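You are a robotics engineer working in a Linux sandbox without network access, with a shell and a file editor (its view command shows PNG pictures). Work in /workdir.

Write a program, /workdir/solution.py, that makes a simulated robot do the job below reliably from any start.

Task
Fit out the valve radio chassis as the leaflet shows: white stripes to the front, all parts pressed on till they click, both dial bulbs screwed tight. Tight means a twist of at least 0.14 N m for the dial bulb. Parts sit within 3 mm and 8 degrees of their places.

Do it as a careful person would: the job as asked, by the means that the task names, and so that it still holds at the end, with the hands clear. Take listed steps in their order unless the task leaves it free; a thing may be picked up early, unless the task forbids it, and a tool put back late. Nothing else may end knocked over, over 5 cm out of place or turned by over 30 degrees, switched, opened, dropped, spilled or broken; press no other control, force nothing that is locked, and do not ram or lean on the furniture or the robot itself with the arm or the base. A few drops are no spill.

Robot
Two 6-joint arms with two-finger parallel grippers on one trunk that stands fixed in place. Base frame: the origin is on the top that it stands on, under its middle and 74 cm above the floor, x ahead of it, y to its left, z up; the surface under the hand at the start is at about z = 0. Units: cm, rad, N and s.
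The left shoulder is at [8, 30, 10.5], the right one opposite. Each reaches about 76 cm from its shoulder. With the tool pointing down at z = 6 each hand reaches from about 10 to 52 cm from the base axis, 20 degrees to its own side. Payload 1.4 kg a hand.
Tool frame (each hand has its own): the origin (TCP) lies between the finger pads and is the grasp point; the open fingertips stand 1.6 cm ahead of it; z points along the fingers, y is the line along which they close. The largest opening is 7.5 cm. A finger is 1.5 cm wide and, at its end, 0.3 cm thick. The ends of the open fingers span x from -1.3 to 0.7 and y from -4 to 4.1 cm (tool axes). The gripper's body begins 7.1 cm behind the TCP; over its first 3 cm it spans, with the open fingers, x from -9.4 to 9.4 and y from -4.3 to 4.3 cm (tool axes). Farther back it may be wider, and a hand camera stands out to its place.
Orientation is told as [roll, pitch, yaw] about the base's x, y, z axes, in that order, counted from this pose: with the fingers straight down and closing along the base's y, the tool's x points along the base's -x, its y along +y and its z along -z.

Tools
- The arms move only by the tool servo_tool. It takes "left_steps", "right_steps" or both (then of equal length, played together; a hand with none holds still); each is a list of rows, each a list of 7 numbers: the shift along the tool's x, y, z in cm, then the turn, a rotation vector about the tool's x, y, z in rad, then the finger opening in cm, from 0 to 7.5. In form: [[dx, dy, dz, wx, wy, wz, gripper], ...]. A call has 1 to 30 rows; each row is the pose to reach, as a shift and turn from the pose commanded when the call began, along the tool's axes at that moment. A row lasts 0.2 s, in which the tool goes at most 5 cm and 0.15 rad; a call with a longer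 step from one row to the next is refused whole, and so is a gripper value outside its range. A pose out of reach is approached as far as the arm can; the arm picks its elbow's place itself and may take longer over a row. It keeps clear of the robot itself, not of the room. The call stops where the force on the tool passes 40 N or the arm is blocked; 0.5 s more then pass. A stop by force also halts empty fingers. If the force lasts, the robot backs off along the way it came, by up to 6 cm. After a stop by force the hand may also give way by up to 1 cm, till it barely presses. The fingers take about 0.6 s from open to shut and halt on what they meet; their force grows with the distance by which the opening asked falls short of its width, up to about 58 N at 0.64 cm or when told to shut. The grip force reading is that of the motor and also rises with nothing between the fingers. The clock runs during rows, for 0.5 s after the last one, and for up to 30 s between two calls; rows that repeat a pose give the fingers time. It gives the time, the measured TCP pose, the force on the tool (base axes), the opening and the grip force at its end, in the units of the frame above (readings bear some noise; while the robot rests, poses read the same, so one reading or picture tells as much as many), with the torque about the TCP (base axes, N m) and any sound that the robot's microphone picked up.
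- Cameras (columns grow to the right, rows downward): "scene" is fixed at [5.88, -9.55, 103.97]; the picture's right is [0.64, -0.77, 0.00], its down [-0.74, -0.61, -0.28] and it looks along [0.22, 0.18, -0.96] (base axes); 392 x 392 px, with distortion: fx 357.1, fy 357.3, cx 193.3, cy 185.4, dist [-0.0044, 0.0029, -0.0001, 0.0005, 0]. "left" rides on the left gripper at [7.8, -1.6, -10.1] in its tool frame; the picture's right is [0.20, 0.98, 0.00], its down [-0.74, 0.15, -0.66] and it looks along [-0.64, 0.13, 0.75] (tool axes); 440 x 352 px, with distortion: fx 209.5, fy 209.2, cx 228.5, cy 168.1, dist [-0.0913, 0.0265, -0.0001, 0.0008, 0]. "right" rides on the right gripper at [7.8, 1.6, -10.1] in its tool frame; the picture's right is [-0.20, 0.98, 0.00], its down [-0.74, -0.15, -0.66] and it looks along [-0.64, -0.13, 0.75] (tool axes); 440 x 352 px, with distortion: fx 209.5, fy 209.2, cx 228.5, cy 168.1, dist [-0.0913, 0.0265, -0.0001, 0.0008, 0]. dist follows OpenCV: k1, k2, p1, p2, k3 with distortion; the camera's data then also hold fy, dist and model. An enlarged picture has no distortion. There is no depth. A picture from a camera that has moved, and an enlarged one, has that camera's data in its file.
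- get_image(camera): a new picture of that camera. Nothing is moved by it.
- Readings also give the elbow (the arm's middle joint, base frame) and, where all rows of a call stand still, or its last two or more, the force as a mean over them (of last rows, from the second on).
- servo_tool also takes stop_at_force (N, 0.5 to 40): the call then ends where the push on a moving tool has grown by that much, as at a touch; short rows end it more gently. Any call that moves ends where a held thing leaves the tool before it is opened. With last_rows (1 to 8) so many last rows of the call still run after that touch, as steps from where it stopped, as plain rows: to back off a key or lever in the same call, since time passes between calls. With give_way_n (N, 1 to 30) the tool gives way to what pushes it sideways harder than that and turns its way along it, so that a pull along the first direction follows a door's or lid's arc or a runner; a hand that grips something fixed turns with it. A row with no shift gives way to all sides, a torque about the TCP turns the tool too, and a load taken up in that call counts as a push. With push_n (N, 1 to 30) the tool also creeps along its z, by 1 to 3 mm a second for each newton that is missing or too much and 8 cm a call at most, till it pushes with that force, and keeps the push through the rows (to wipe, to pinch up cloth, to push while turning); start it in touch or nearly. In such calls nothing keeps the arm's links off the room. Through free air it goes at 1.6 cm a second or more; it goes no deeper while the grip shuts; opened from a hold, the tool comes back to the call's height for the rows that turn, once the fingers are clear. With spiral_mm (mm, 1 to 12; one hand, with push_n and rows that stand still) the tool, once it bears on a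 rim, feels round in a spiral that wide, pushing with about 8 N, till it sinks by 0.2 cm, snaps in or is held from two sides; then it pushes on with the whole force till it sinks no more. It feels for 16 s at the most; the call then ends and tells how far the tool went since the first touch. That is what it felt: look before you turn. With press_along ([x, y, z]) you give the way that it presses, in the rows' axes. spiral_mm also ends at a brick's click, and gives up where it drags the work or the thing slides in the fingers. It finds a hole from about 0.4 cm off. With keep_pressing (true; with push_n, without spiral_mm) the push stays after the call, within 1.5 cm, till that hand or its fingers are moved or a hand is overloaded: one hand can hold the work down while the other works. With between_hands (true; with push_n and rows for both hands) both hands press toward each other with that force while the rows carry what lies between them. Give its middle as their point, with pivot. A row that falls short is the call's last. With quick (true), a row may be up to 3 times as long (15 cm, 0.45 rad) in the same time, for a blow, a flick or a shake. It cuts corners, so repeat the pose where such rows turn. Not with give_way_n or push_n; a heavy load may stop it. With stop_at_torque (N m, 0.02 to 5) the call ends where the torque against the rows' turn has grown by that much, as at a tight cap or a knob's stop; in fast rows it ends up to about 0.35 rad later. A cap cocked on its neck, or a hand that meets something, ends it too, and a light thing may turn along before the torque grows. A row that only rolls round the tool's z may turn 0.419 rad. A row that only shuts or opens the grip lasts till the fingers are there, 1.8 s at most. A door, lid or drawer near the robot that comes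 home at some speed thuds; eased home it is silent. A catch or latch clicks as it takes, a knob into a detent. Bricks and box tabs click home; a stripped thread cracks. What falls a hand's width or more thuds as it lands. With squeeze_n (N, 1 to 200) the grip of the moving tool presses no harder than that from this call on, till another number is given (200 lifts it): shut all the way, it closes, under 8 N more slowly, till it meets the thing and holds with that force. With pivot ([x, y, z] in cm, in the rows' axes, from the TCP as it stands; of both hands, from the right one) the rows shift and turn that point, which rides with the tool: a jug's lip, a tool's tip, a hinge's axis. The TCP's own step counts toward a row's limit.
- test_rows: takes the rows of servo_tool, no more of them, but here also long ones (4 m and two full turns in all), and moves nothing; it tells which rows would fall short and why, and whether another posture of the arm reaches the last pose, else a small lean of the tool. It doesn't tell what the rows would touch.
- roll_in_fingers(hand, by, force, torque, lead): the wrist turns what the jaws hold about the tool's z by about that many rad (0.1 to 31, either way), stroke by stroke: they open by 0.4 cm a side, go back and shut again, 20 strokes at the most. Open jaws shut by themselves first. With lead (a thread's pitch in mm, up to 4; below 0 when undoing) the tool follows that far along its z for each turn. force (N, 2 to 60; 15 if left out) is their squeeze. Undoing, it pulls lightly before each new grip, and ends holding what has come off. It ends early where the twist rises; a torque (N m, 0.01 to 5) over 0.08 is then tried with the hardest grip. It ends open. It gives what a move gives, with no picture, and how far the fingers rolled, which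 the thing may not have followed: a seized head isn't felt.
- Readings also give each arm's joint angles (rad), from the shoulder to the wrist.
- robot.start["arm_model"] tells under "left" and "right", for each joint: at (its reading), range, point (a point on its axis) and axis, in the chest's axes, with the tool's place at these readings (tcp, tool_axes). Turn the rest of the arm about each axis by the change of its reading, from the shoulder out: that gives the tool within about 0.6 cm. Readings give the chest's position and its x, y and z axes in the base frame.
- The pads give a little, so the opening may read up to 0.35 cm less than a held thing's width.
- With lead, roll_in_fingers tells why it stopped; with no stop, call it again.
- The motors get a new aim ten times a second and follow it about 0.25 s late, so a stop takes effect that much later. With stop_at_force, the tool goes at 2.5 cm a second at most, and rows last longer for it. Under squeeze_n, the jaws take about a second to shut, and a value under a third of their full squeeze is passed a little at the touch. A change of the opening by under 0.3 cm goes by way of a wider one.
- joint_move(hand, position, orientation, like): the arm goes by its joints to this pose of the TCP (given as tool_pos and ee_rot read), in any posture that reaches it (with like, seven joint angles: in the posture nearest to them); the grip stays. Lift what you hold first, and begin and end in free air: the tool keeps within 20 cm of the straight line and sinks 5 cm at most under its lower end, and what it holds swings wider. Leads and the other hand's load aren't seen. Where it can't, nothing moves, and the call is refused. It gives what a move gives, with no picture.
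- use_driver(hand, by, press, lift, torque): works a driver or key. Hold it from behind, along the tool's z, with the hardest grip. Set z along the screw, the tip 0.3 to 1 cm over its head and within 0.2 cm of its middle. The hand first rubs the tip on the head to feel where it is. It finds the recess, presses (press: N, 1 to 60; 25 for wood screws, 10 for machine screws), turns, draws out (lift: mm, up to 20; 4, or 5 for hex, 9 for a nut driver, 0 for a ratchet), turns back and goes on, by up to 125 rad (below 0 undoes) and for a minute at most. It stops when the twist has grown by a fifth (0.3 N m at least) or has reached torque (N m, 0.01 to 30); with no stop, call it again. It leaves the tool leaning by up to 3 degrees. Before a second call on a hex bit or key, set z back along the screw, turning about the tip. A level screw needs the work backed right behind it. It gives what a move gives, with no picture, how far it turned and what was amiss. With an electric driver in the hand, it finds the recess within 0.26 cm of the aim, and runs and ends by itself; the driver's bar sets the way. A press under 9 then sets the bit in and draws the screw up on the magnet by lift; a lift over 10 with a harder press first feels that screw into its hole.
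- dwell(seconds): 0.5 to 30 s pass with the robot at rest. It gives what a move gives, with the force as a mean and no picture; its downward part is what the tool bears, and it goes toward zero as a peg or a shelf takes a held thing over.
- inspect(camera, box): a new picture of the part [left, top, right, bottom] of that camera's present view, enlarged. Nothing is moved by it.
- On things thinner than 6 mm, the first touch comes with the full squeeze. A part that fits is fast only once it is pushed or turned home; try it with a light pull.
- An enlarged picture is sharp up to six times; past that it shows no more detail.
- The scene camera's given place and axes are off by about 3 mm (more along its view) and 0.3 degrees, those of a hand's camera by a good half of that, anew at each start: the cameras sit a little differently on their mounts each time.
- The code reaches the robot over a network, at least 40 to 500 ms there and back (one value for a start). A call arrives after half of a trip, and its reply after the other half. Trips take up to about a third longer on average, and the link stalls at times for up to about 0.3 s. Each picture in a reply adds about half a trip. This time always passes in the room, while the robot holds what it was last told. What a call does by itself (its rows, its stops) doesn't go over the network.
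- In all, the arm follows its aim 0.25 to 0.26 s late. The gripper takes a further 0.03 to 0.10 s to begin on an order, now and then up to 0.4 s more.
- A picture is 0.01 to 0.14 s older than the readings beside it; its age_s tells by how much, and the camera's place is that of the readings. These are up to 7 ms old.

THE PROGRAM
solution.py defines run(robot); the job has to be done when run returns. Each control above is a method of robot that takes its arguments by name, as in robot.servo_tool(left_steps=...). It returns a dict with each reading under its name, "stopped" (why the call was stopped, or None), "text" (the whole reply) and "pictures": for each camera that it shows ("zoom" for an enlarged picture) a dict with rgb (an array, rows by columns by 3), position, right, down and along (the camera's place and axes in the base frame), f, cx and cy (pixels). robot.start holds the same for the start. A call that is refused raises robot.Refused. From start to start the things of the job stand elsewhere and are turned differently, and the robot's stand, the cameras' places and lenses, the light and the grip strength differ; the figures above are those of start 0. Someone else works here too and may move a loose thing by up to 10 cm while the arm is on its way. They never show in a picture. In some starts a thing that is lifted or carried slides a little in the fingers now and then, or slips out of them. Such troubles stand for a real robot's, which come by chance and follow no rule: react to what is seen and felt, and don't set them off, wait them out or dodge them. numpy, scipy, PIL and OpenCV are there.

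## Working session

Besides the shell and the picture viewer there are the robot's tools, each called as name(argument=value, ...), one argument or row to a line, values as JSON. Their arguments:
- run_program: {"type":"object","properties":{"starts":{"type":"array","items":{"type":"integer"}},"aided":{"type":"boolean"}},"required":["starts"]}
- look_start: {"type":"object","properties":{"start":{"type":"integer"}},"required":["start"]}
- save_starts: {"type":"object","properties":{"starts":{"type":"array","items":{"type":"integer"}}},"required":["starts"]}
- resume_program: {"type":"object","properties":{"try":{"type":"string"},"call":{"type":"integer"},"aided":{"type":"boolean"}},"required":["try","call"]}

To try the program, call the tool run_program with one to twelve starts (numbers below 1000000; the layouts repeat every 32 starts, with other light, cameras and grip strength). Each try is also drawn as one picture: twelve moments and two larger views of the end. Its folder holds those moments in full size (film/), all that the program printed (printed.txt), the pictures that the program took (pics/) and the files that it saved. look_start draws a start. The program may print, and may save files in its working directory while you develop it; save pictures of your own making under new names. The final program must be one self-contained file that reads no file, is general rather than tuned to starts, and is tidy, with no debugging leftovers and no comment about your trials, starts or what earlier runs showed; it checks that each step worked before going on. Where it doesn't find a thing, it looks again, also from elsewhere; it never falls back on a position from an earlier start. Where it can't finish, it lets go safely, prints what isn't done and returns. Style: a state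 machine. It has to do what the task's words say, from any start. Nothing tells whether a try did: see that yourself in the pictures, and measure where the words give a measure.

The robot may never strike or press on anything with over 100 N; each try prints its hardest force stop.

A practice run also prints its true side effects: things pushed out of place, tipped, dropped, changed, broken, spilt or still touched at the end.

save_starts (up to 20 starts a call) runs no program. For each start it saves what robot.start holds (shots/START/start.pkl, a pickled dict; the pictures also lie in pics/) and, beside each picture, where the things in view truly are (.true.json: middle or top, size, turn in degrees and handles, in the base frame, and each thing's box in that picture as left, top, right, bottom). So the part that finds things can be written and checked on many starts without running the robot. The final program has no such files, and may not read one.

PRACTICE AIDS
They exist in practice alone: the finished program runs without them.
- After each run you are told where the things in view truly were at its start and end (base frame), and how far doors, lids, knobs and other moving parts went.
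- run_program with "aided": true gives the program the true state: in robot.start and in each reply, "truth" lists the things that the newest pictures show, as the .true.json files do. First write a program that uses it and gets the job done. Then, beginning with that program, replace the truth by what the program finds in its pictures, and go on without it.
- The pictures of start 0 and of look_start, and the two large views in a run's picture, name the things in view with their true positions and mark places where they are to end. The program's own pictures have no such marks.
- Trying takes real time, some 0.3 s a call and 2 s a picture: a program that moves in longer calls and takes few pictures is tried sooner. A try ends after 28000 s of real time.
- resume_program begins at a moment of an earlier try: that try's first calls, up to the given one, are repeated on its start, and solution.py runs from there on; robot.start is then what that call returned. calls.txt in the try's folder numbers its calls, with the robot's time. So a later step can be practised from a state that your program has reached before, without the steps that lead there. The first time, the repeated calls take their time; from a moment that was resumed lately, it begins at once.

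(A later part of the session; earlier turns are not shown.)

```bash
cd /workdir; cat src/a_geom.py src/d_arm.py
```

```text
import re
from enum import Enum
from functools import lru_cache

import numpy as np
import cv2
from scipy.sparse.csgraph import dijkstra
from scipy.spatial import ConvexHull
from scipy.spatial.transform import Rotation

EX, EY, EZ = np.eye(3)
TOOL_DOWN = np.diag([-1.0, 1.0, -1.0])


def unit(v):
    return v / np.maximum(np.linalg.norm(v, axis=-1, keepdims=True), 1e-12)


def rot(v):
    return Rotation.from_rotvec(np.array(v, float)).as_matrix()


def rotvec(R):
    return Rotation.from_matrix(R).as_rotvec()


def rot_z(a):
    return rot(np.multiply.outer(a, EZ))


def rot_y(a):
    return rot(np.multiply.outer(a, EY))


def circle(count):
    return rot_z(np.arange(count) * 2 * np.pi / count)[:, :, 0]


def grid(x0, x1, y0, y1, step, z=0.0):
    x, y = np.meshgrid(np.arange(x0, x1 + 1e-6, step), np.arange(y0, y1 + 1e-6, step))
    return np.c_[x.ravel(), y.ravel(), np.full(x.size, z)]


def pose(R=np.eye(3), p=(0, 0, 0)):
    R, p = np.asarray(R, float), np.asarray(p, float)
    T = np.zeros(np.broadcast_shapes(R.shape[:-2], p.shape[:-1]) + (4, 4))
    T[..., :3, :3], T[..., :3, 3], T[..., 3, 3] = R, p, 1
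    return T


def inv(T):
    R = np.swapaxes(T[..., :3, :3], -1, -2)
    return pose(R, -(R @ T[..., :3, 3:])[..., 0])


def apply(T, points):
    """Moves points by a pose; many poses give a row of points for each."""
    if T.ndim > 2:
        return np.atleast_2d(points) @ np.swapaxes(T[..., :3, :3], -1, -2) + T[..., None, :3, 3]
    return np.asarray(points, float) @ T[:3, :3].T + T[:3, 3]


def shifted(T, d):
    return pose(T[..., :3, :3], T[..., :3, 3] + d)


def blend(A, B, s):
    s = np.asarray(s, float)[..., None]
    return pose(rot(s * rotvec(B[:3, :3] @ A[:3, :3].T)) @ A[:3, :3], A[:3, 3] + s * (B[:3, 3] - A[:3, 3]))


# ---------------------------------------------------------------- arm kinematics
# Joints are counted alike for both arms: swing, shoulder, elbow, wrist pitch, wrist yaw, roll.
SHOULDER_OUT, SHOULDER_Z, UPPER_ARM, FOREARM, FOREARM_BEND = 2.0, 10.5, 26.4, 25.224, 0.2402
WRIST_LINK, HAND_LENGTH, HAND_OFFSET = 7.406, 16.625, 4.40
JOINT_LOW = np.array([-2.58, -1.536, 0.035, -1.536, -1.536, -2.059])
JOINT_HIGH = np.array([2.58, 2.059, 3.054, 1.536, 1.536, 2.059])
ARM_BASE = {"left": np.array([6.0, 30.0, 0.0]), "right": np.array([6.0, -30.0, 0.0])}


def joints_from_reading(side, angles):
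    s = -1.0 if side == "left" else 1.0
    return np.array([s * angles[0], angles[1], angles[3], angles[4], s * (angles[5] - np.pi / 2), s * angles[6]])


def arm_chain(side, q):
    """Tool pose, and a point and the axis of every joint, for joint angles of any leading shape."""
    q = np.asarray(q, float)
    c, s = np.cos(q[..., :1]), np.sin(q[..., :1])
    out, across = c * EX + s * EY, c * EY - s * EX

    def in_plane(a):
        return np.sin(a) * out + np.cos(a) * EZ

    pitch = np.cumsum(q[..., 1:4], axis=-1)
    shoulder = ARM_BASE[side] + SHOULDER_OUT * out + SHOULDER_Z * EZ
    elbow = shoulder + UPPER_ARM * in_plane(pitch[..., :1])
    wrist = elbow + FOREARM * in_plane(pitch[..., 1:2] - FOREARM_BEND)
    ahead, under = in_plane(pitch[..., 2:]), in_plane(pitch[..., 2:] + np.pi / 2)
    centre = wrist + WRIST_LINK * ahead
    z = np.cos(q[..., 4:5]) * ahead + np.sin(q[..., 4:5]) * np.cross(under, ahead)
    x = np.cos(q[..., 5:]) * under + np.sin(q[..., 5:]) * np.cross(z, under)
    T = pose(np.stack([x, np.cross(z, x), z], -1), centre + HAND_LENGTH * z + HAND_OFFSET * x)
    zero = np.zeros_like(out)
    return (T, np.stack([zero + ARM_BASE[side], shoulder, elbow, wrist, centre, centre], -2),
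            np.stack([zero + EZ, across, across, across, under, z], -2))


def forward(side, q):
    return arm_chain(side, q)[0]


def inverse(side, T):
    """Joint angles for tool poses, and how far the arm is from stretched or folded (below 0: out of reach)."""
    x, z = T[..., :3, 0], T[..., :3, 2]
    centre = T[..., :3, 3] - HAND_LENGTH * z - HAND_OFFSET * x - ARM_BASE[side]
    swing = np.arctan2(centre[..., 1], centre[..., 0])
    c, s = np.cos(swing)[..., None], np.sin(swing)[..., None]
    out, across = c * EX + s * EY, c * EY - s * EX
    pitch = np.arctan2((z * out).sum(-1), z[..., 2]) % (2 * np.pi)
    yaw = -np.arcsin(np.clip((z * across).sum(-1), -1, 1))
    under = np.cos(pitch)[..., None] * out - np.sin(pitch)[..., None] * EZ
    roll = np.arctan2((x * np.cross(z, under)).sum(-1), (x * under).sum(-1))
    radius = np.hypot(centre[..., 0], centre[..., 1])
    r = radius - SHOULDER_OUT - WRIST_LINK * np.sin(pitch)
    h = centre[..., 2] - SHOULDER_Z - WRIST_LINK * np.cos(pitch)
    cosine = (r * r + h * h - UPPER_ARM ** 2 - FOREARM ** 2) / (2 * UPPER_ARM * FOREARM)
    bend = np.arccos(np.clip(cosine, -1, 1))
    shoulder = np.arctan2(r, h) - np.arctan2(FOREARM * np.sin(bend), UPPER_ARM + FOREARM * np.cos(bend))
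    elbow = bend + FOREARM_BEND
    q = np.stack([swing, shoulder, elbow, pitch - shoulder - elbow, yaw, roll], -1)
    return q, np.minimum(bend - 0.25, (radius - 5.0) / 20)


def jacobian(side, q, point=None):
    """Shift (cm) of a point on the tool and turn (rad) of the tool, in base axes, for each joint."""
    T, points, axes = arm_chain(side, q)
    point = T[:3, 3] if point is None else point
    return np.vstack([np.cross(axes, point - points).T, axes.T])


def pose_from_reading(side, reply):
    R = Rotation.from_euler("xyz", reply[side + "_ee_rot"]).as_matrix() @ TOOL_DOWN
    return pose(R, reply[side + "_tool_pos"])


# ---------------------------------------------------------------- keeping clear of things
class Room:
    """Boxes and cylinders over the table, to be kept clear of."""

    def __init__(self, bulk):
        self.poses = np.array([T for T, _, _ in bulk], np.float32)
        self.halves = np.array([half for _, half, _ in bulk], np.float32)
        self.round = np.array([is_round for _, _, is_round in bulk])
        self.extent = (np.abs(self.poses[:, :3, :3]) @ self.halves[:, :, None])[:, :, 0]

    def clearance(self, balls, most=3.0):
        """For balls (x, y, z, radius) of any leading shape: the room around each, up to so much."""
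        flat = balls.reshape(-1, 4).astype(np.float32).T.copy()
        gaps = np.minimum(flat[2] - flat[3], most)
        reach = flat[3] + most
        low, high = flat[:3] - reach, flat[:3] + reach
        starts, ends = self.poses[:, :3, 3] - self.extent, self.poses[:, :3, 3] + self.extent
        for k in np.flatnonzero((starts < high.max(1, initial=-999)).all(1) & (ends > low.min(1, initial=999)).all(1)):
            near = np.flatnonzero(((starts[k, :, None] < high) & (ends[k, :, None] > low)).all(0))
            out = np.abs(self.poses[k, :3, :3].T @ (flat[:3, near] - self.poses[k, :3, 3:]))
            if self.round[k]:
                out = np.array([np.hypot(out[0], out[1]), out[2]]) - self.halves[k, 1:, None]
            else:
                out -= self.halves[k, :, None]
            distance = np.linalg.norm(np.maximum(out, 0), axis=0) + np.minimum(out.max(0), 0)
            gaps[near] = np.minimum(gaps[near], distance - flat[3, near])
        return gaps.reshape(balls.shape[:-1])


def finger_balls():
    """One finger as balls; y counts outwards from its inner face."""
    balls = []
    for z, radius, count in ((1.42, 0.2, 3), (0.75, 0.32, 3), (-0.15, 0.48, 3), (-1.25, 0.68, 3), (-2.6, 0.95, 3)):
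        for x in np.linspace(0.6 - 0.8 * radius, z - 2.15 + 1.2 * radius, count):
            balls.append((x, radius, z, radius))
    return np.array(balls + [(x, 1.35, z, 1.4) for x, z in ((-0.6, -4.6), (-2.8, -4.6), (-5.0, -4.9), (-0.6, -6.4), (-8.0, -7.0))])


FINGER_BALLS = finger_balls()
TIP_BALLS = 18
BODY_BALLS = np.array([(x, y, -8.3, 1.6) for x in (-0.8, -4.4, -7.9) for y in (-2.9, 0, 2.9)]
                      + [(-4.4, 0, -11.5, 3.4), (-7.6, 0, -10.3, 2.1), (-4.4, 0, -16.6, 4.3)])
CAMERA_BALLS = np.array([(8.4, 1.7, -10.7, 2.2), (5.2, 1.1, -11.2, 1.3), (2.2, 0.6, -11.4, 1.3)])
GUARDED_BALLS = np.array([(x, side * y, z, r) for side in (1, -1) for x, y, z, r in (
    (0, 3.9, 1.4, 0.05), (-0.6, 5.1, -4.6, 1.1), (-5, 5.1, -4.9, 0.85), (-8, 5.1, -7, 1.1), (-0.8, 2.9, -8.3, 1.15), (-7.9, 2.9, -8.3, 1.0))]
    + [(-4.4, 0, -11.5, 2.5), (-4.4, 0, -16.6, 2.4), (8.4, 1.7, -10.7, 0.9), (4, 0.9, -11.3, 0.65)])
CAMERA_MOUNT = {"left": pose(rot((-0.599, -0.488, 1.303)), (7.758, -1.606, -9.998)),
                "right": pose(rot((-0.515, -0.633, 1.690)), (7.762, 1.607, -10.069))}
FIELD = np.linspace(-1.4, 1.4, 57)
NO_LOAD = np.zeros((0, 4))


def fingers_at(opening):
    finger = FINGER_BALLS + np.multiply.outer(np.divide(opening, 2), [0, 1, 0, 0])[..., None, :]
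    return np.stack([finger, finger * (1, -1, 1, 1)], -2).reshape(finger.shape[:-2] + (2 * len(FINGER_BALLS), 4))


def moved_balls(T, balls):
    centres = apply(T, balls[..., :3])
    return np.concatenate([centres, np.broadcast_to(balls[..., 3:], centres.shape[:-1] + (1,))], -1)


def from_line(points, start, end):
    """Distances of rows of points from the lines between two points."""
    start, span = start[..., None, :], (end - start)[..., None, :]
    share = np.clip(((points - start) * span).sum(-1) / (span * span).sum(-1), 0, 1)
    return np.linalg.norm(points - start - share[..., None] * span, axis=-1)


def guard_gap(side, q):
    """About how far the hand is from where the robot itself stops it short of its trunk, the arm's base or the upper arm."""
    T, points, axes = arm_chain(side, q)
    base, shoulder, elbow, wrist, centre = (points[..., k, :] for k in range(5))
    hand = apply(T, GUARDED_BALLS[:, :3] * (1, -1 if side == "left" else 1, 1))
    hand = np.concatenate([hand, np.stack([centre - 4.0 * axes[..., 4, :], wrist], -2)], -2)
    back = 0.73 * np.cross(unit(elbow - shoulder), axes[..., 1, :])
    out = np.maximum(np.abs(hand - ARM_BASE[side] - 0.85 * EX) - (1.05, 8.45, 4.65), 0)
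    gaps = [from_line(hand, 0 * EZ, 6.2 * EZ) - 4.9, from_line(hand, base, base + 10 * EZ) - 5.25,
            np.linalg.norm(out, axis=-1) - 2.7, from_line(hand, shoulder + back, elbow + back) - 5.7]
    return (np.min(gaps, 0) - np.r_[GUARDED_BALLS[:, 3], 3.5, 4.45]).min(-1)


def dense(path, step=0.03):
    """A path of joint angles with no joint going farther than so much from point to point."""
    path = np.asarray(path)
    counts = np.maximum(np.ceil(np.abs(np.diff(path[:, :6], axis=0)).max(1) / step), 1).astype(int)
    return np.vstack([a + (b - a) * np.arange(n)[:, None] / n for a, b, n in zip(path, path[1:], counts)] + [path[-1]])


def gripper_solids(opening):
    """What the gripper hides from its own camera, with a little to spare."""
    corners = np.array([(0.75, -0.12, 1.75), (-0.7, -0.12, 1.75), (0.75, 0.5, 1.75), (-0.7, 0.5, 1.75),
                        (0.85, -0.05, -5.6), (0.85, 3.0, -5.6), (-7.9, -0.05, -5.6), (-7.9, 3.0, -5.6)])
    fingers = [hull_planes((corners + (0, opening / 2, 0)) * (1, side, 1)) for side in (1, -1)]
    return Solids(fingers + [box_planes((-9.6, -6.5, -16), (1.0, 6.5, -5.5))])


# ---------------------------------------------------------------- one arm
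STIFFNESS = np.array([80.0, 80.0, 80.0, 10.0, 10.0, 10.0])
FRICTION = np.array([5.0, 10.0, 9.0, 8.0, 7.0, 8.0]) * 1e-3
JOINT_COSTS = np.array([1.0, 1.0, 0.8, 0.6, 0.6, 0.4])
# How far the hand may truly lie from its readings, in six groups of six: the joints' zeros, their sag under the
# hand's weight, their errors that change with their angles, the stand, the camera's mount, and the rest.
ERROR_SIZES = np.array([(0.015, 0.03, 0.04, 0.045, 0.035, 0.035), (0.001, 0.03, 0.04, 0.045, 0.02, 0.005),
                        (0.005, 0.05, 0.015, 0.01, 0.01, 0.003), (1.3, 0.8, 0.5, 0.01, 0.01, 0.02),
                        (0.12, 0.12, 0.15, 0.004, 0.004, 0.004), (0.045, 0.045, 0.045, 0.002, 0.002, 0.002)]).ravel()
JOINTS, STAND, MOUNT, REST = slice(0, 18), slice(18, 24), slice(24, 30), slice(30, 36)


def kinship(q, other, width):
    """How alike postures are, from 0 to 1."""
    return np.exp(-(((q - other) * JOINT_COSTS / width) ** 2).sum(-1))


class Mishap(Exception):
    """A move ended otherwise than it was meant to."""


class Arm:
    """Moves one arm, and learns from its camera where its hand truly is."""

    def __init__(self, robot, side):
        self.robot, self.side = robot, side
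        self.errors, self.doubt, self.snapped = np.zeros(36), np.diag(ERROR_SIZES ** 2), False
        self.parking = np.array([1.1 if side == "left" else -1.0, -0.5, 1.5, 1.0, 0, 0])
        self.read(robot.start)
        self.aim, self.aim_known = self.joints.copy(), False
        self.opening, self.last_look, self.troubles, self.barred = 7.5, self.joints, [], []
        self.lens, self.gain = View(robot.start["pictures"][side]), np.ones(3, np.float32)
        self.fixed_balls = np.vstack([BODY_BALLS, CAMERA_BALLS * (1, -1 if side == "left" else 1, 1, 1)])
        self.field = self.free_field()
        q = np.random.default_rng(0).uniform((-2.3, -0.9, 0.3, 0.4, -0.9, -1.9), (2.3, 1.0, 2.7, 1.48, 0.9, 1.9), (14000, 6))
        T = forward(side, q)
        self.lookouts = q[(np.abs(T[:, 2, 3] - 24) < 9) & (T[:, 2, 2] < -0.6) & (T[:, 0, 3] > 0)]
        self.novelty = np.ones(len(self.lookouts))

    def read(self, reply):
        q = joints_from_reading(self.side, reply[self.side + "_joint angles"])
        weights = np.repeat([100.0, 1500.0], 3)
        gap = difference(pose_from_reading(self.side, reply), forward(self.side, q)) * weights
        rows = np.vstack([jacobian(self.side, q) * weights[:, None], 2000 * np.eye(6)])
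        self.joints = q + np.linalg.lstsq(rows, np.r_[gap, np.zeros(6)], rcond=None)[0]
        self.width = reply[self.side + "_gripper_width"]
        self.force = np.array(reply.get(self.side + "_mean force", reply[self.side + "_force"]))
        self.twist = reply[self.side + "_torque"][2]
        self.snapped |= any(line.startswith("heard") and ("snap" in line or "click" in line) for line in reply["text"].splitlines())
        return reply

    def parked(self):
        return np.abs(self.joints - self.parking).max() < 0.1

    # where the hand is
    def error_terms(self, q):
        T, points, axes = arm_chain(self.side, q)
        levers = T[..., None, :3, 3] - 12 * T[..., None, :3, 2] - 4 * T[..., None, :3, 0] - points
        return np.stack([np.ones_like(q), (levers[..., 0] * axes[..., 1] - levers[..., 1] * axes[..., 0]) / 30, np.cos(q) - 0.7], -2)

    def joint_errors(self, q):
        return (self.errors[JOINTS].reshape(3, 6) * self.error_terms(q)).sum(-2)

    def ends(self):
        base, stand, mount, rest = pose(p=ARM_BASE[self.side]), self.errors[STAND], self.errors[MOUNT], self.errors[REST]
        return nudged(base, stand) @ inv(base), nudged(np.eye(4), mount + rest)

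    def hand(self, q=None):
        q = self.joints if q is None else q
        before, after = self.ends()
        return before @ forward(self.side, q + self.joint_errors(q)) @ after

    def solve(self, T):
        """The readings at which the hand truly has these poses, and how far they are inside its reach."""
        before, after = self.ends()
        true, margin = inverse(self.side, inv(before) @ T @ inv(after))
        q = true - self.joint_errors(true - self.joint_errors(true))
        return q, np.minimum(margin, np.minimum(q - JOINT_LOW, JOINT_HIGH - q).min(-1))

    def sensitivity(self, point):
        """How the errors shift and turn the hand, told about a point in the room."""
        T, J = self.hand(), jacobian(self.side, self.joints, point)
        own = lever(point - T[:3, 3]) @ np.kron(np.eye(2), T[:3, :3])
        return np.hstack([J * term for term in self.error_terms(self.joints)] + [lever(point - ARM_BASE[self.side]), own, own])

    def uncertainty(self, point):
        G = self.sensitivity(point)
        return G @ self.doubt @ G.T

    def learn(self, fit, T, own=np.zeros((6, 6))):
        """Takes in that a thing at T, give or take its own covariance, was seen as the fit tells. Gives its likeliest pose."""
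        G = -self.sensitivity(T[:3, 3])
        before = G @ self.doubt @ G.T + own
        weight, step = np.linalg.inv(before), difference(fit.T, T)
        gain = self.doubt @ G.T @ weight
        self.errors = self.errors + gain @ step
        self.doubt = self.doubt - gain @ (before - np.linalg.inv(weight + fit.information)) @ gain.T
        return nudged(T, own @ weight @ step)

    def distrust(self, share):
        """Gives up a share of what was learnt."""
        self.doubt = self.doubt + share * (np.diag(ERROR_SIZES ** 2) - self.doubt)

    def forget_locals(self):
        kept = np.ones(36)
        kept[REST] = 0.9 * np.exp(-np.abs(self.joints - self.last_look).sum() / 0.5)
        fresh = (1 - kept ** 2) * ERROR_SIZES ** 2
        fresh[STAND] += np.array([0.015, 0.015, 0, 0, 0, 0.0003]) ** 2
        self.errors, self.doubt = self.errors * kept, self.doubt * np.outer(kept, kept) + np.diag(fresh)
        self.last_look = self.joints

    # pictures
    def look(self, points=None, size=None):
        """A picture, enlarged on some points with so much around them if they are given."""
        self.forget_locals()
        if points is None:
            picture = self.robot.get_image(camera=self.side)["pictures"][self.side]
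        else:
            pixels, depth = self.aimed(self.lens).project(np.atleast_2d(points))
            rim = size * self.lens.focal[0] / np.maximum(depth, 3.0)[:, None]
            low, high, whole = (pixels - rim).min(0), (pixels + rim).max(0), self.lens.size
            span = whole * np.clip(((high - low) / whole).max(), 0.17, 0.99)
            corner = np.clip((low + high - span) / 2, 0, whole - span - 1)
            picture = self.robot.inspect(camera=self.side, box=[int(v) for v in (*corner, *(corner + span))])["pictures"]["zoom"]
        return self.aimed(View(picture))

    def aimed(self, view):
        T = self.hand()
        view.camera, view.blockers, view.gain = T @ CAMERA_MOUNT[self.side], gripper_solids(self.width).at(T), self.gain
        return view

    def sight(self, q, spots, near):
        """How well the camera would show spots (point and normal) from each posture, from 0 to 1."""
        cameras, spots = (self.hand(q) @ CAMERA_MOUNT[self.side]).astype(np.float32), spots.astype(np.float32)
        rays = spots[:, :3] - cameras[:, None, :3, 3]
        local, distance = rays @ cameras[:, :3, :3], np.linalg.norm(rays, axis=-1)
        cells = (local[..., :2] / np.maximum(local[..., 2:], 0.1) + FIELD[-1]) / (FIELD[1] - FIELD[0])
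        cells = np.clip(cells + 0.5, 0, len(FIELD) - 1).astype(np.int16)
        facing = np.clip(-(rays * spots[:, 3:6]).sum(-1) / distance / 0.4 - 0.85, 0, 1)
        return self.field[cells[..., 1], cells[..., 0]] * np.minimum(near / distance, 1) ** 2 * facing

    def free_field(self):
        """The directions in which the camera sees past the open fingers."""
        view = self.aimed(self.lens)
        points = apply(view.camera, 30 * np.stack(np.broadcast_arrays(FIELD, FIELD[:, None], 1.0), -1).reshape(-1, 3))
        free = view.shows(points, 10).reshape(len(FIELD), -1).astype(np.uint8)
        return np.clip((cv2.distanceTransform(free, cv2.DIST_L2, 3) - 1) / 3.5, 0, 1) ** 0.7

    # room taken up
    def balls(self, q, opening, load=NO_LOAD, T=None):
        """The hand, what it holds and the arm as balls; the fingertips come first."""
        T = self.hand(q) if T is None else T
        _, points, axes = arm_chain(self.side, q)
        links = [points[..., 4, :] - 4.0 * axes[..., 4, :], points[..., 3, :]]
        links += [points[..., 3, :] + s * (points[..., 2, :] - points[..., 3, :]) for s in (0.25, 0.5, 0.75, 1.0)]
        links = np.stack(links, -2)
        links = np.concatenate([links, np.full(links.shape[:-1] + (1,), 5.0)], -1)
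        return np.concatenate([moved_balls(T, fingers_at(opening)), moved_balls(T, np.vstack([self.fixed_balls, load])), links], -2)

    def clearance(self, room, q, opening, load=NO_LOAD, T=None):
        """The room around each ball, and last that which the robot's own guard may still grant."""
        balls = self.balls(q, opening, load, T)
        gaps = room.clearance(balls)
        if len(load):
            points, held = arm_chain(self.side, q)[1], slice(-6 - len(load), -6)
            for a, b, radius in ((0, 1, 4.6), (1, 2, 3.7)):
                distance = from_line(balls[..., held, :3], points[..., a, :], points[..., b, :])
                gaps[..., held] = np.minimum(gaps[..., held], distance - load[:, 3] - radius)
        return np.concatenate([gaps, self.guard(q)[..., None] + 0.2], -1)

    def guard(self, q):
        """How far the hand is from where the robot stops it, less about the postures that the robot has barred."""
        errors = [(max(guard_gap(self.side, other), 0) + 0.4) * kinship(q, other, 0.35) for other in self.barred]
        return guard_gap(self.side, q) - np.max(errors, 0, initial=0)

    def allowed(self, q):
        """Whether the robot's own guard lets the arm have these joint angles. Where that is in doubt, the robot is asked."""
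        if not -0.2 < self.guard(q) < 3.0:
            return self.guard(q) > 0
        way = [self.aim] + [np.r_[end[0], -0.6, 1.6, 1.3, end[4:]] for end in (self.aim, q)] + [q]
        aims = np.vstack([np.linspace(a, b, 11)[1:] for a, b in zip(way, way[1:])])
        barred = "30 (row" in self.robot.test_rows(**self.rows(aims))["text"]
        self.barred += [q] * barred
        return not barred

    def shyness(self, q):
        """A cost for postures like those in which something has gone wrong."""
        return sum(2.5 * kinship(q, other, 0.2) for other in self.troubles)

    def bulk(self, q):
        """This arm as something for the other one to keep clear of."""
        points = arm_chain(self.side, q)[1]
        upper = [np.r_[points[1] + s * (points[2] - points[1]), 5.0] for s in (0, 0.25, 0.5, 0.75)]
        balls = np.vstack([self.balls(q, 7.5)[2 * len(FINGER_BALLS) - 8:], upper, np.r_[self.hand(q)[:3, 3], 4.0]])
        return [post_at(x, y, r + 2, z - r - 2, z + r + 2) for x, y, z, r in balls] + [post_at(*points[0, :2], 7.0, 0, 12)]

    # moving
    def rows(self, aims):
        steps = inv(forward(self.side, self.aim)) @ forward(self.side, aims)
        turns = rotvec(steps[:, :3, :3])
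        for before, turn in zip(turns, turns[1:]):
            if before @ turn < -4:
                turn -= 2 * np.pi * unit(turn)
        return {self.side + "_steps": np.c_[steps[:, :3, 3], turns, np.full(len(steps), self.opening)].tolist()}

    def play(self, aims, opening=None, **options):
        """Sends joint aims as rows."""
        self.opening = self.opening if opening is None else float(np.clip(opening, 0, 7.5))
        aims = np.clip(np.atleast_2d(aims), JOINT_LOW + 0.002, JOINT_HIGH - 0.002)
        for first in range(0, len(aims), 30):
            way = np.vstack([self.aim, aims[first:first + 30]])
            reply = self.read(self.robot.servo_tool(**self.rows(way[1:]), **options))
            self.aim = way[-1]
            self.aim_known &= bool(guard_gap(self.side, way[1:]).min() > 2.0)
            if reply["stopped"] or "out of reach" in reply["text"]:
                self.aim, self.aim_known = self.joints.copy(), False
                short = re.search(r"\(row (\d+):.*short by ([\d.]+) cm", reply["text"])
                if short and not reply["stopped"]:
                    # Only a stop takes the aim back to where the hand is; a push stays on.
                    last = way[int(short[1]) - 1:][:2]
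                    self.aim = last.mean(0) if np.abs(last[1] - last[0]).max() < 0.05 else self.aim
                self.barred += [self.aim] * ("would meet" in reply["text"])
                raise Mishap(reply["stopped"] or "the arm fell short")

    def follow(self, path, speed=1.0, opening=None, rest=0, **options):
        """Goes from the present aim through the joint aims of a path, starting and ending gently."""
        path = np.vstack([self.aim, np.clip(path, JOINT_LOW + 0.002, JOINT_HIGH - 0.002)])
        path = dense(np.c_[path, np.r_[np.ravel(speed)[0], np.broadcast_to(speed, len(path) - 1)]])
        path, speed = path[:, :6], path[1:, 6]
        T = forward(self.side, path)
        shifts = np.linalg.norm(np.diff(T[:, :3, 3], axis=0), axis=1)
        turns = np.linalg.norm(rotvec(T[1:, :3, :3] @ np.swapaxes(T[:-1, :3, :3], 1, 2)), axis=1)
        lengths = np.max([shifts / 4.7, turns / 0.14, np.abs(np.diff(path, axis=0)).max(1) / 0.2], axis=0) / speed
        marks = np.r_[0, np.cumsum(lengths + 1e-9)]
        count = int(np.ceil(marks[-1] + min(marks[-1], 2.0)))
        pace = np.minimum(np.minimum(np.arange(1, count + 1), np.arange(count, 0, -1)) / 3, 1.0)
        pace = pace if marks[-1] <= pace.sum() else np.ones(count)
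        times = np.cumsum(pace) / pace.sum() * marks[-1]
        aims = np.array([np.interp(times, marks, column) for column in path.T]).T
        self.play(np.vstack([aims] + [aims[-1]] * rest), opening, **options)

    def renew_aim(self):
        """In free air: makes the robot's aim and the one reckoned with here the same again."""
        q = np.clip(self.joints, JOINT_LOW + 0.03, JOINT_HIGH - 0.03)
        T = forward(self.side, q)
        angles = Rotation.from_matrix(T[:3, :3] @ TOOL_DOWN).as_euler("xyz")
        try:
            self.read(self.robot.joint_move(hand=self.side, position=T[:3, 3].tolist(), orientation=angles.tolist()))
        except self.robot.Refused:
            return
        self.aim, self.aim_known = q, True

    def miss(self, q, point):
        """How far a point that rides with the hand, and the hand's turn, are from where they would be at q."""
        gap = jacobian(self.side, self.joints, point) @ (q - self.joints)
        return np.linalg.norm(gap[:3]), np.linalg.norm(gap[3:])

    def settle(self, T, point=None, within=0.1, tries=4):
        """Works off what friction leaves between the hand and a pose close by."""
        q = self.solve(T)[0]
        point = T[:3, 3] if point is None else point
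        for _ in range(tries):
            shift, turn = self.miss(q, point)
            if shift < within and turn < 0.2 * within:
                return
            if not self.aim_known:
                self.aim = self.joints + np.clip(self.aim - self.joints, -2 * FRICTION, 2 * FRICTION)
            lead = np.clip(self.aim - self.joints - 0.3 * (q - self.joints), -3 * FRICTION, 3 * FRICTION)
            self.follow([q + np.where(np.abs(q - self.joints) > 2 * FRICTION, 0.8 * FRICTION * np.sign(q - self.joints), lead)], 0.6)

    def leading(self, path, pushes, point):
        """Aims that lead a path of readings by the joints' friction and by pushes downwards."""
        lead, aims = np.clip(self.aim - self.joints, -1.5 * FRICTION, 1.5 * FRICTION), []
        for before, q, push in zip(path, path[1:], pushes):
            lead = lead + (FRICTION * np.sign(q - before) - lead) * np.clip(np.abs(q - before) / 0.002 - 0.3, 0, 0.6)
            aims.append(q + lead + self.give(q, point, push))
        return aims

    def glide(self, path, speed, push=0.0, point=None, rest=0):
        """Follows a path of readings closely, with a push downwards that grows along it."""
        self.follow(self.leading(path, push * np.linspace(0, 1, len(path))[1:] ** 2, point), speed, rest=rest)

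    def trace(self, path, push, point):
        """Follows a path of readings closely, a row to each point, pushing downwards all the way."""
        self.play(self.leading(path, np.full(len(path), push), point))

    def give(self, q, point, push):
        """How far the soft joints give way when a point on the hand pushes down so hard."""
        _, points, axes = arm_chain(self.side, q)
        return np.cross(axes, point[..., None, :] - points)[..., 2] * -push / 100 / STIFFNESS

    def grip(self, opening, squeeze=200):
        self.play([self.aim] * 3, opening, squeeze_n=squeeze)
```

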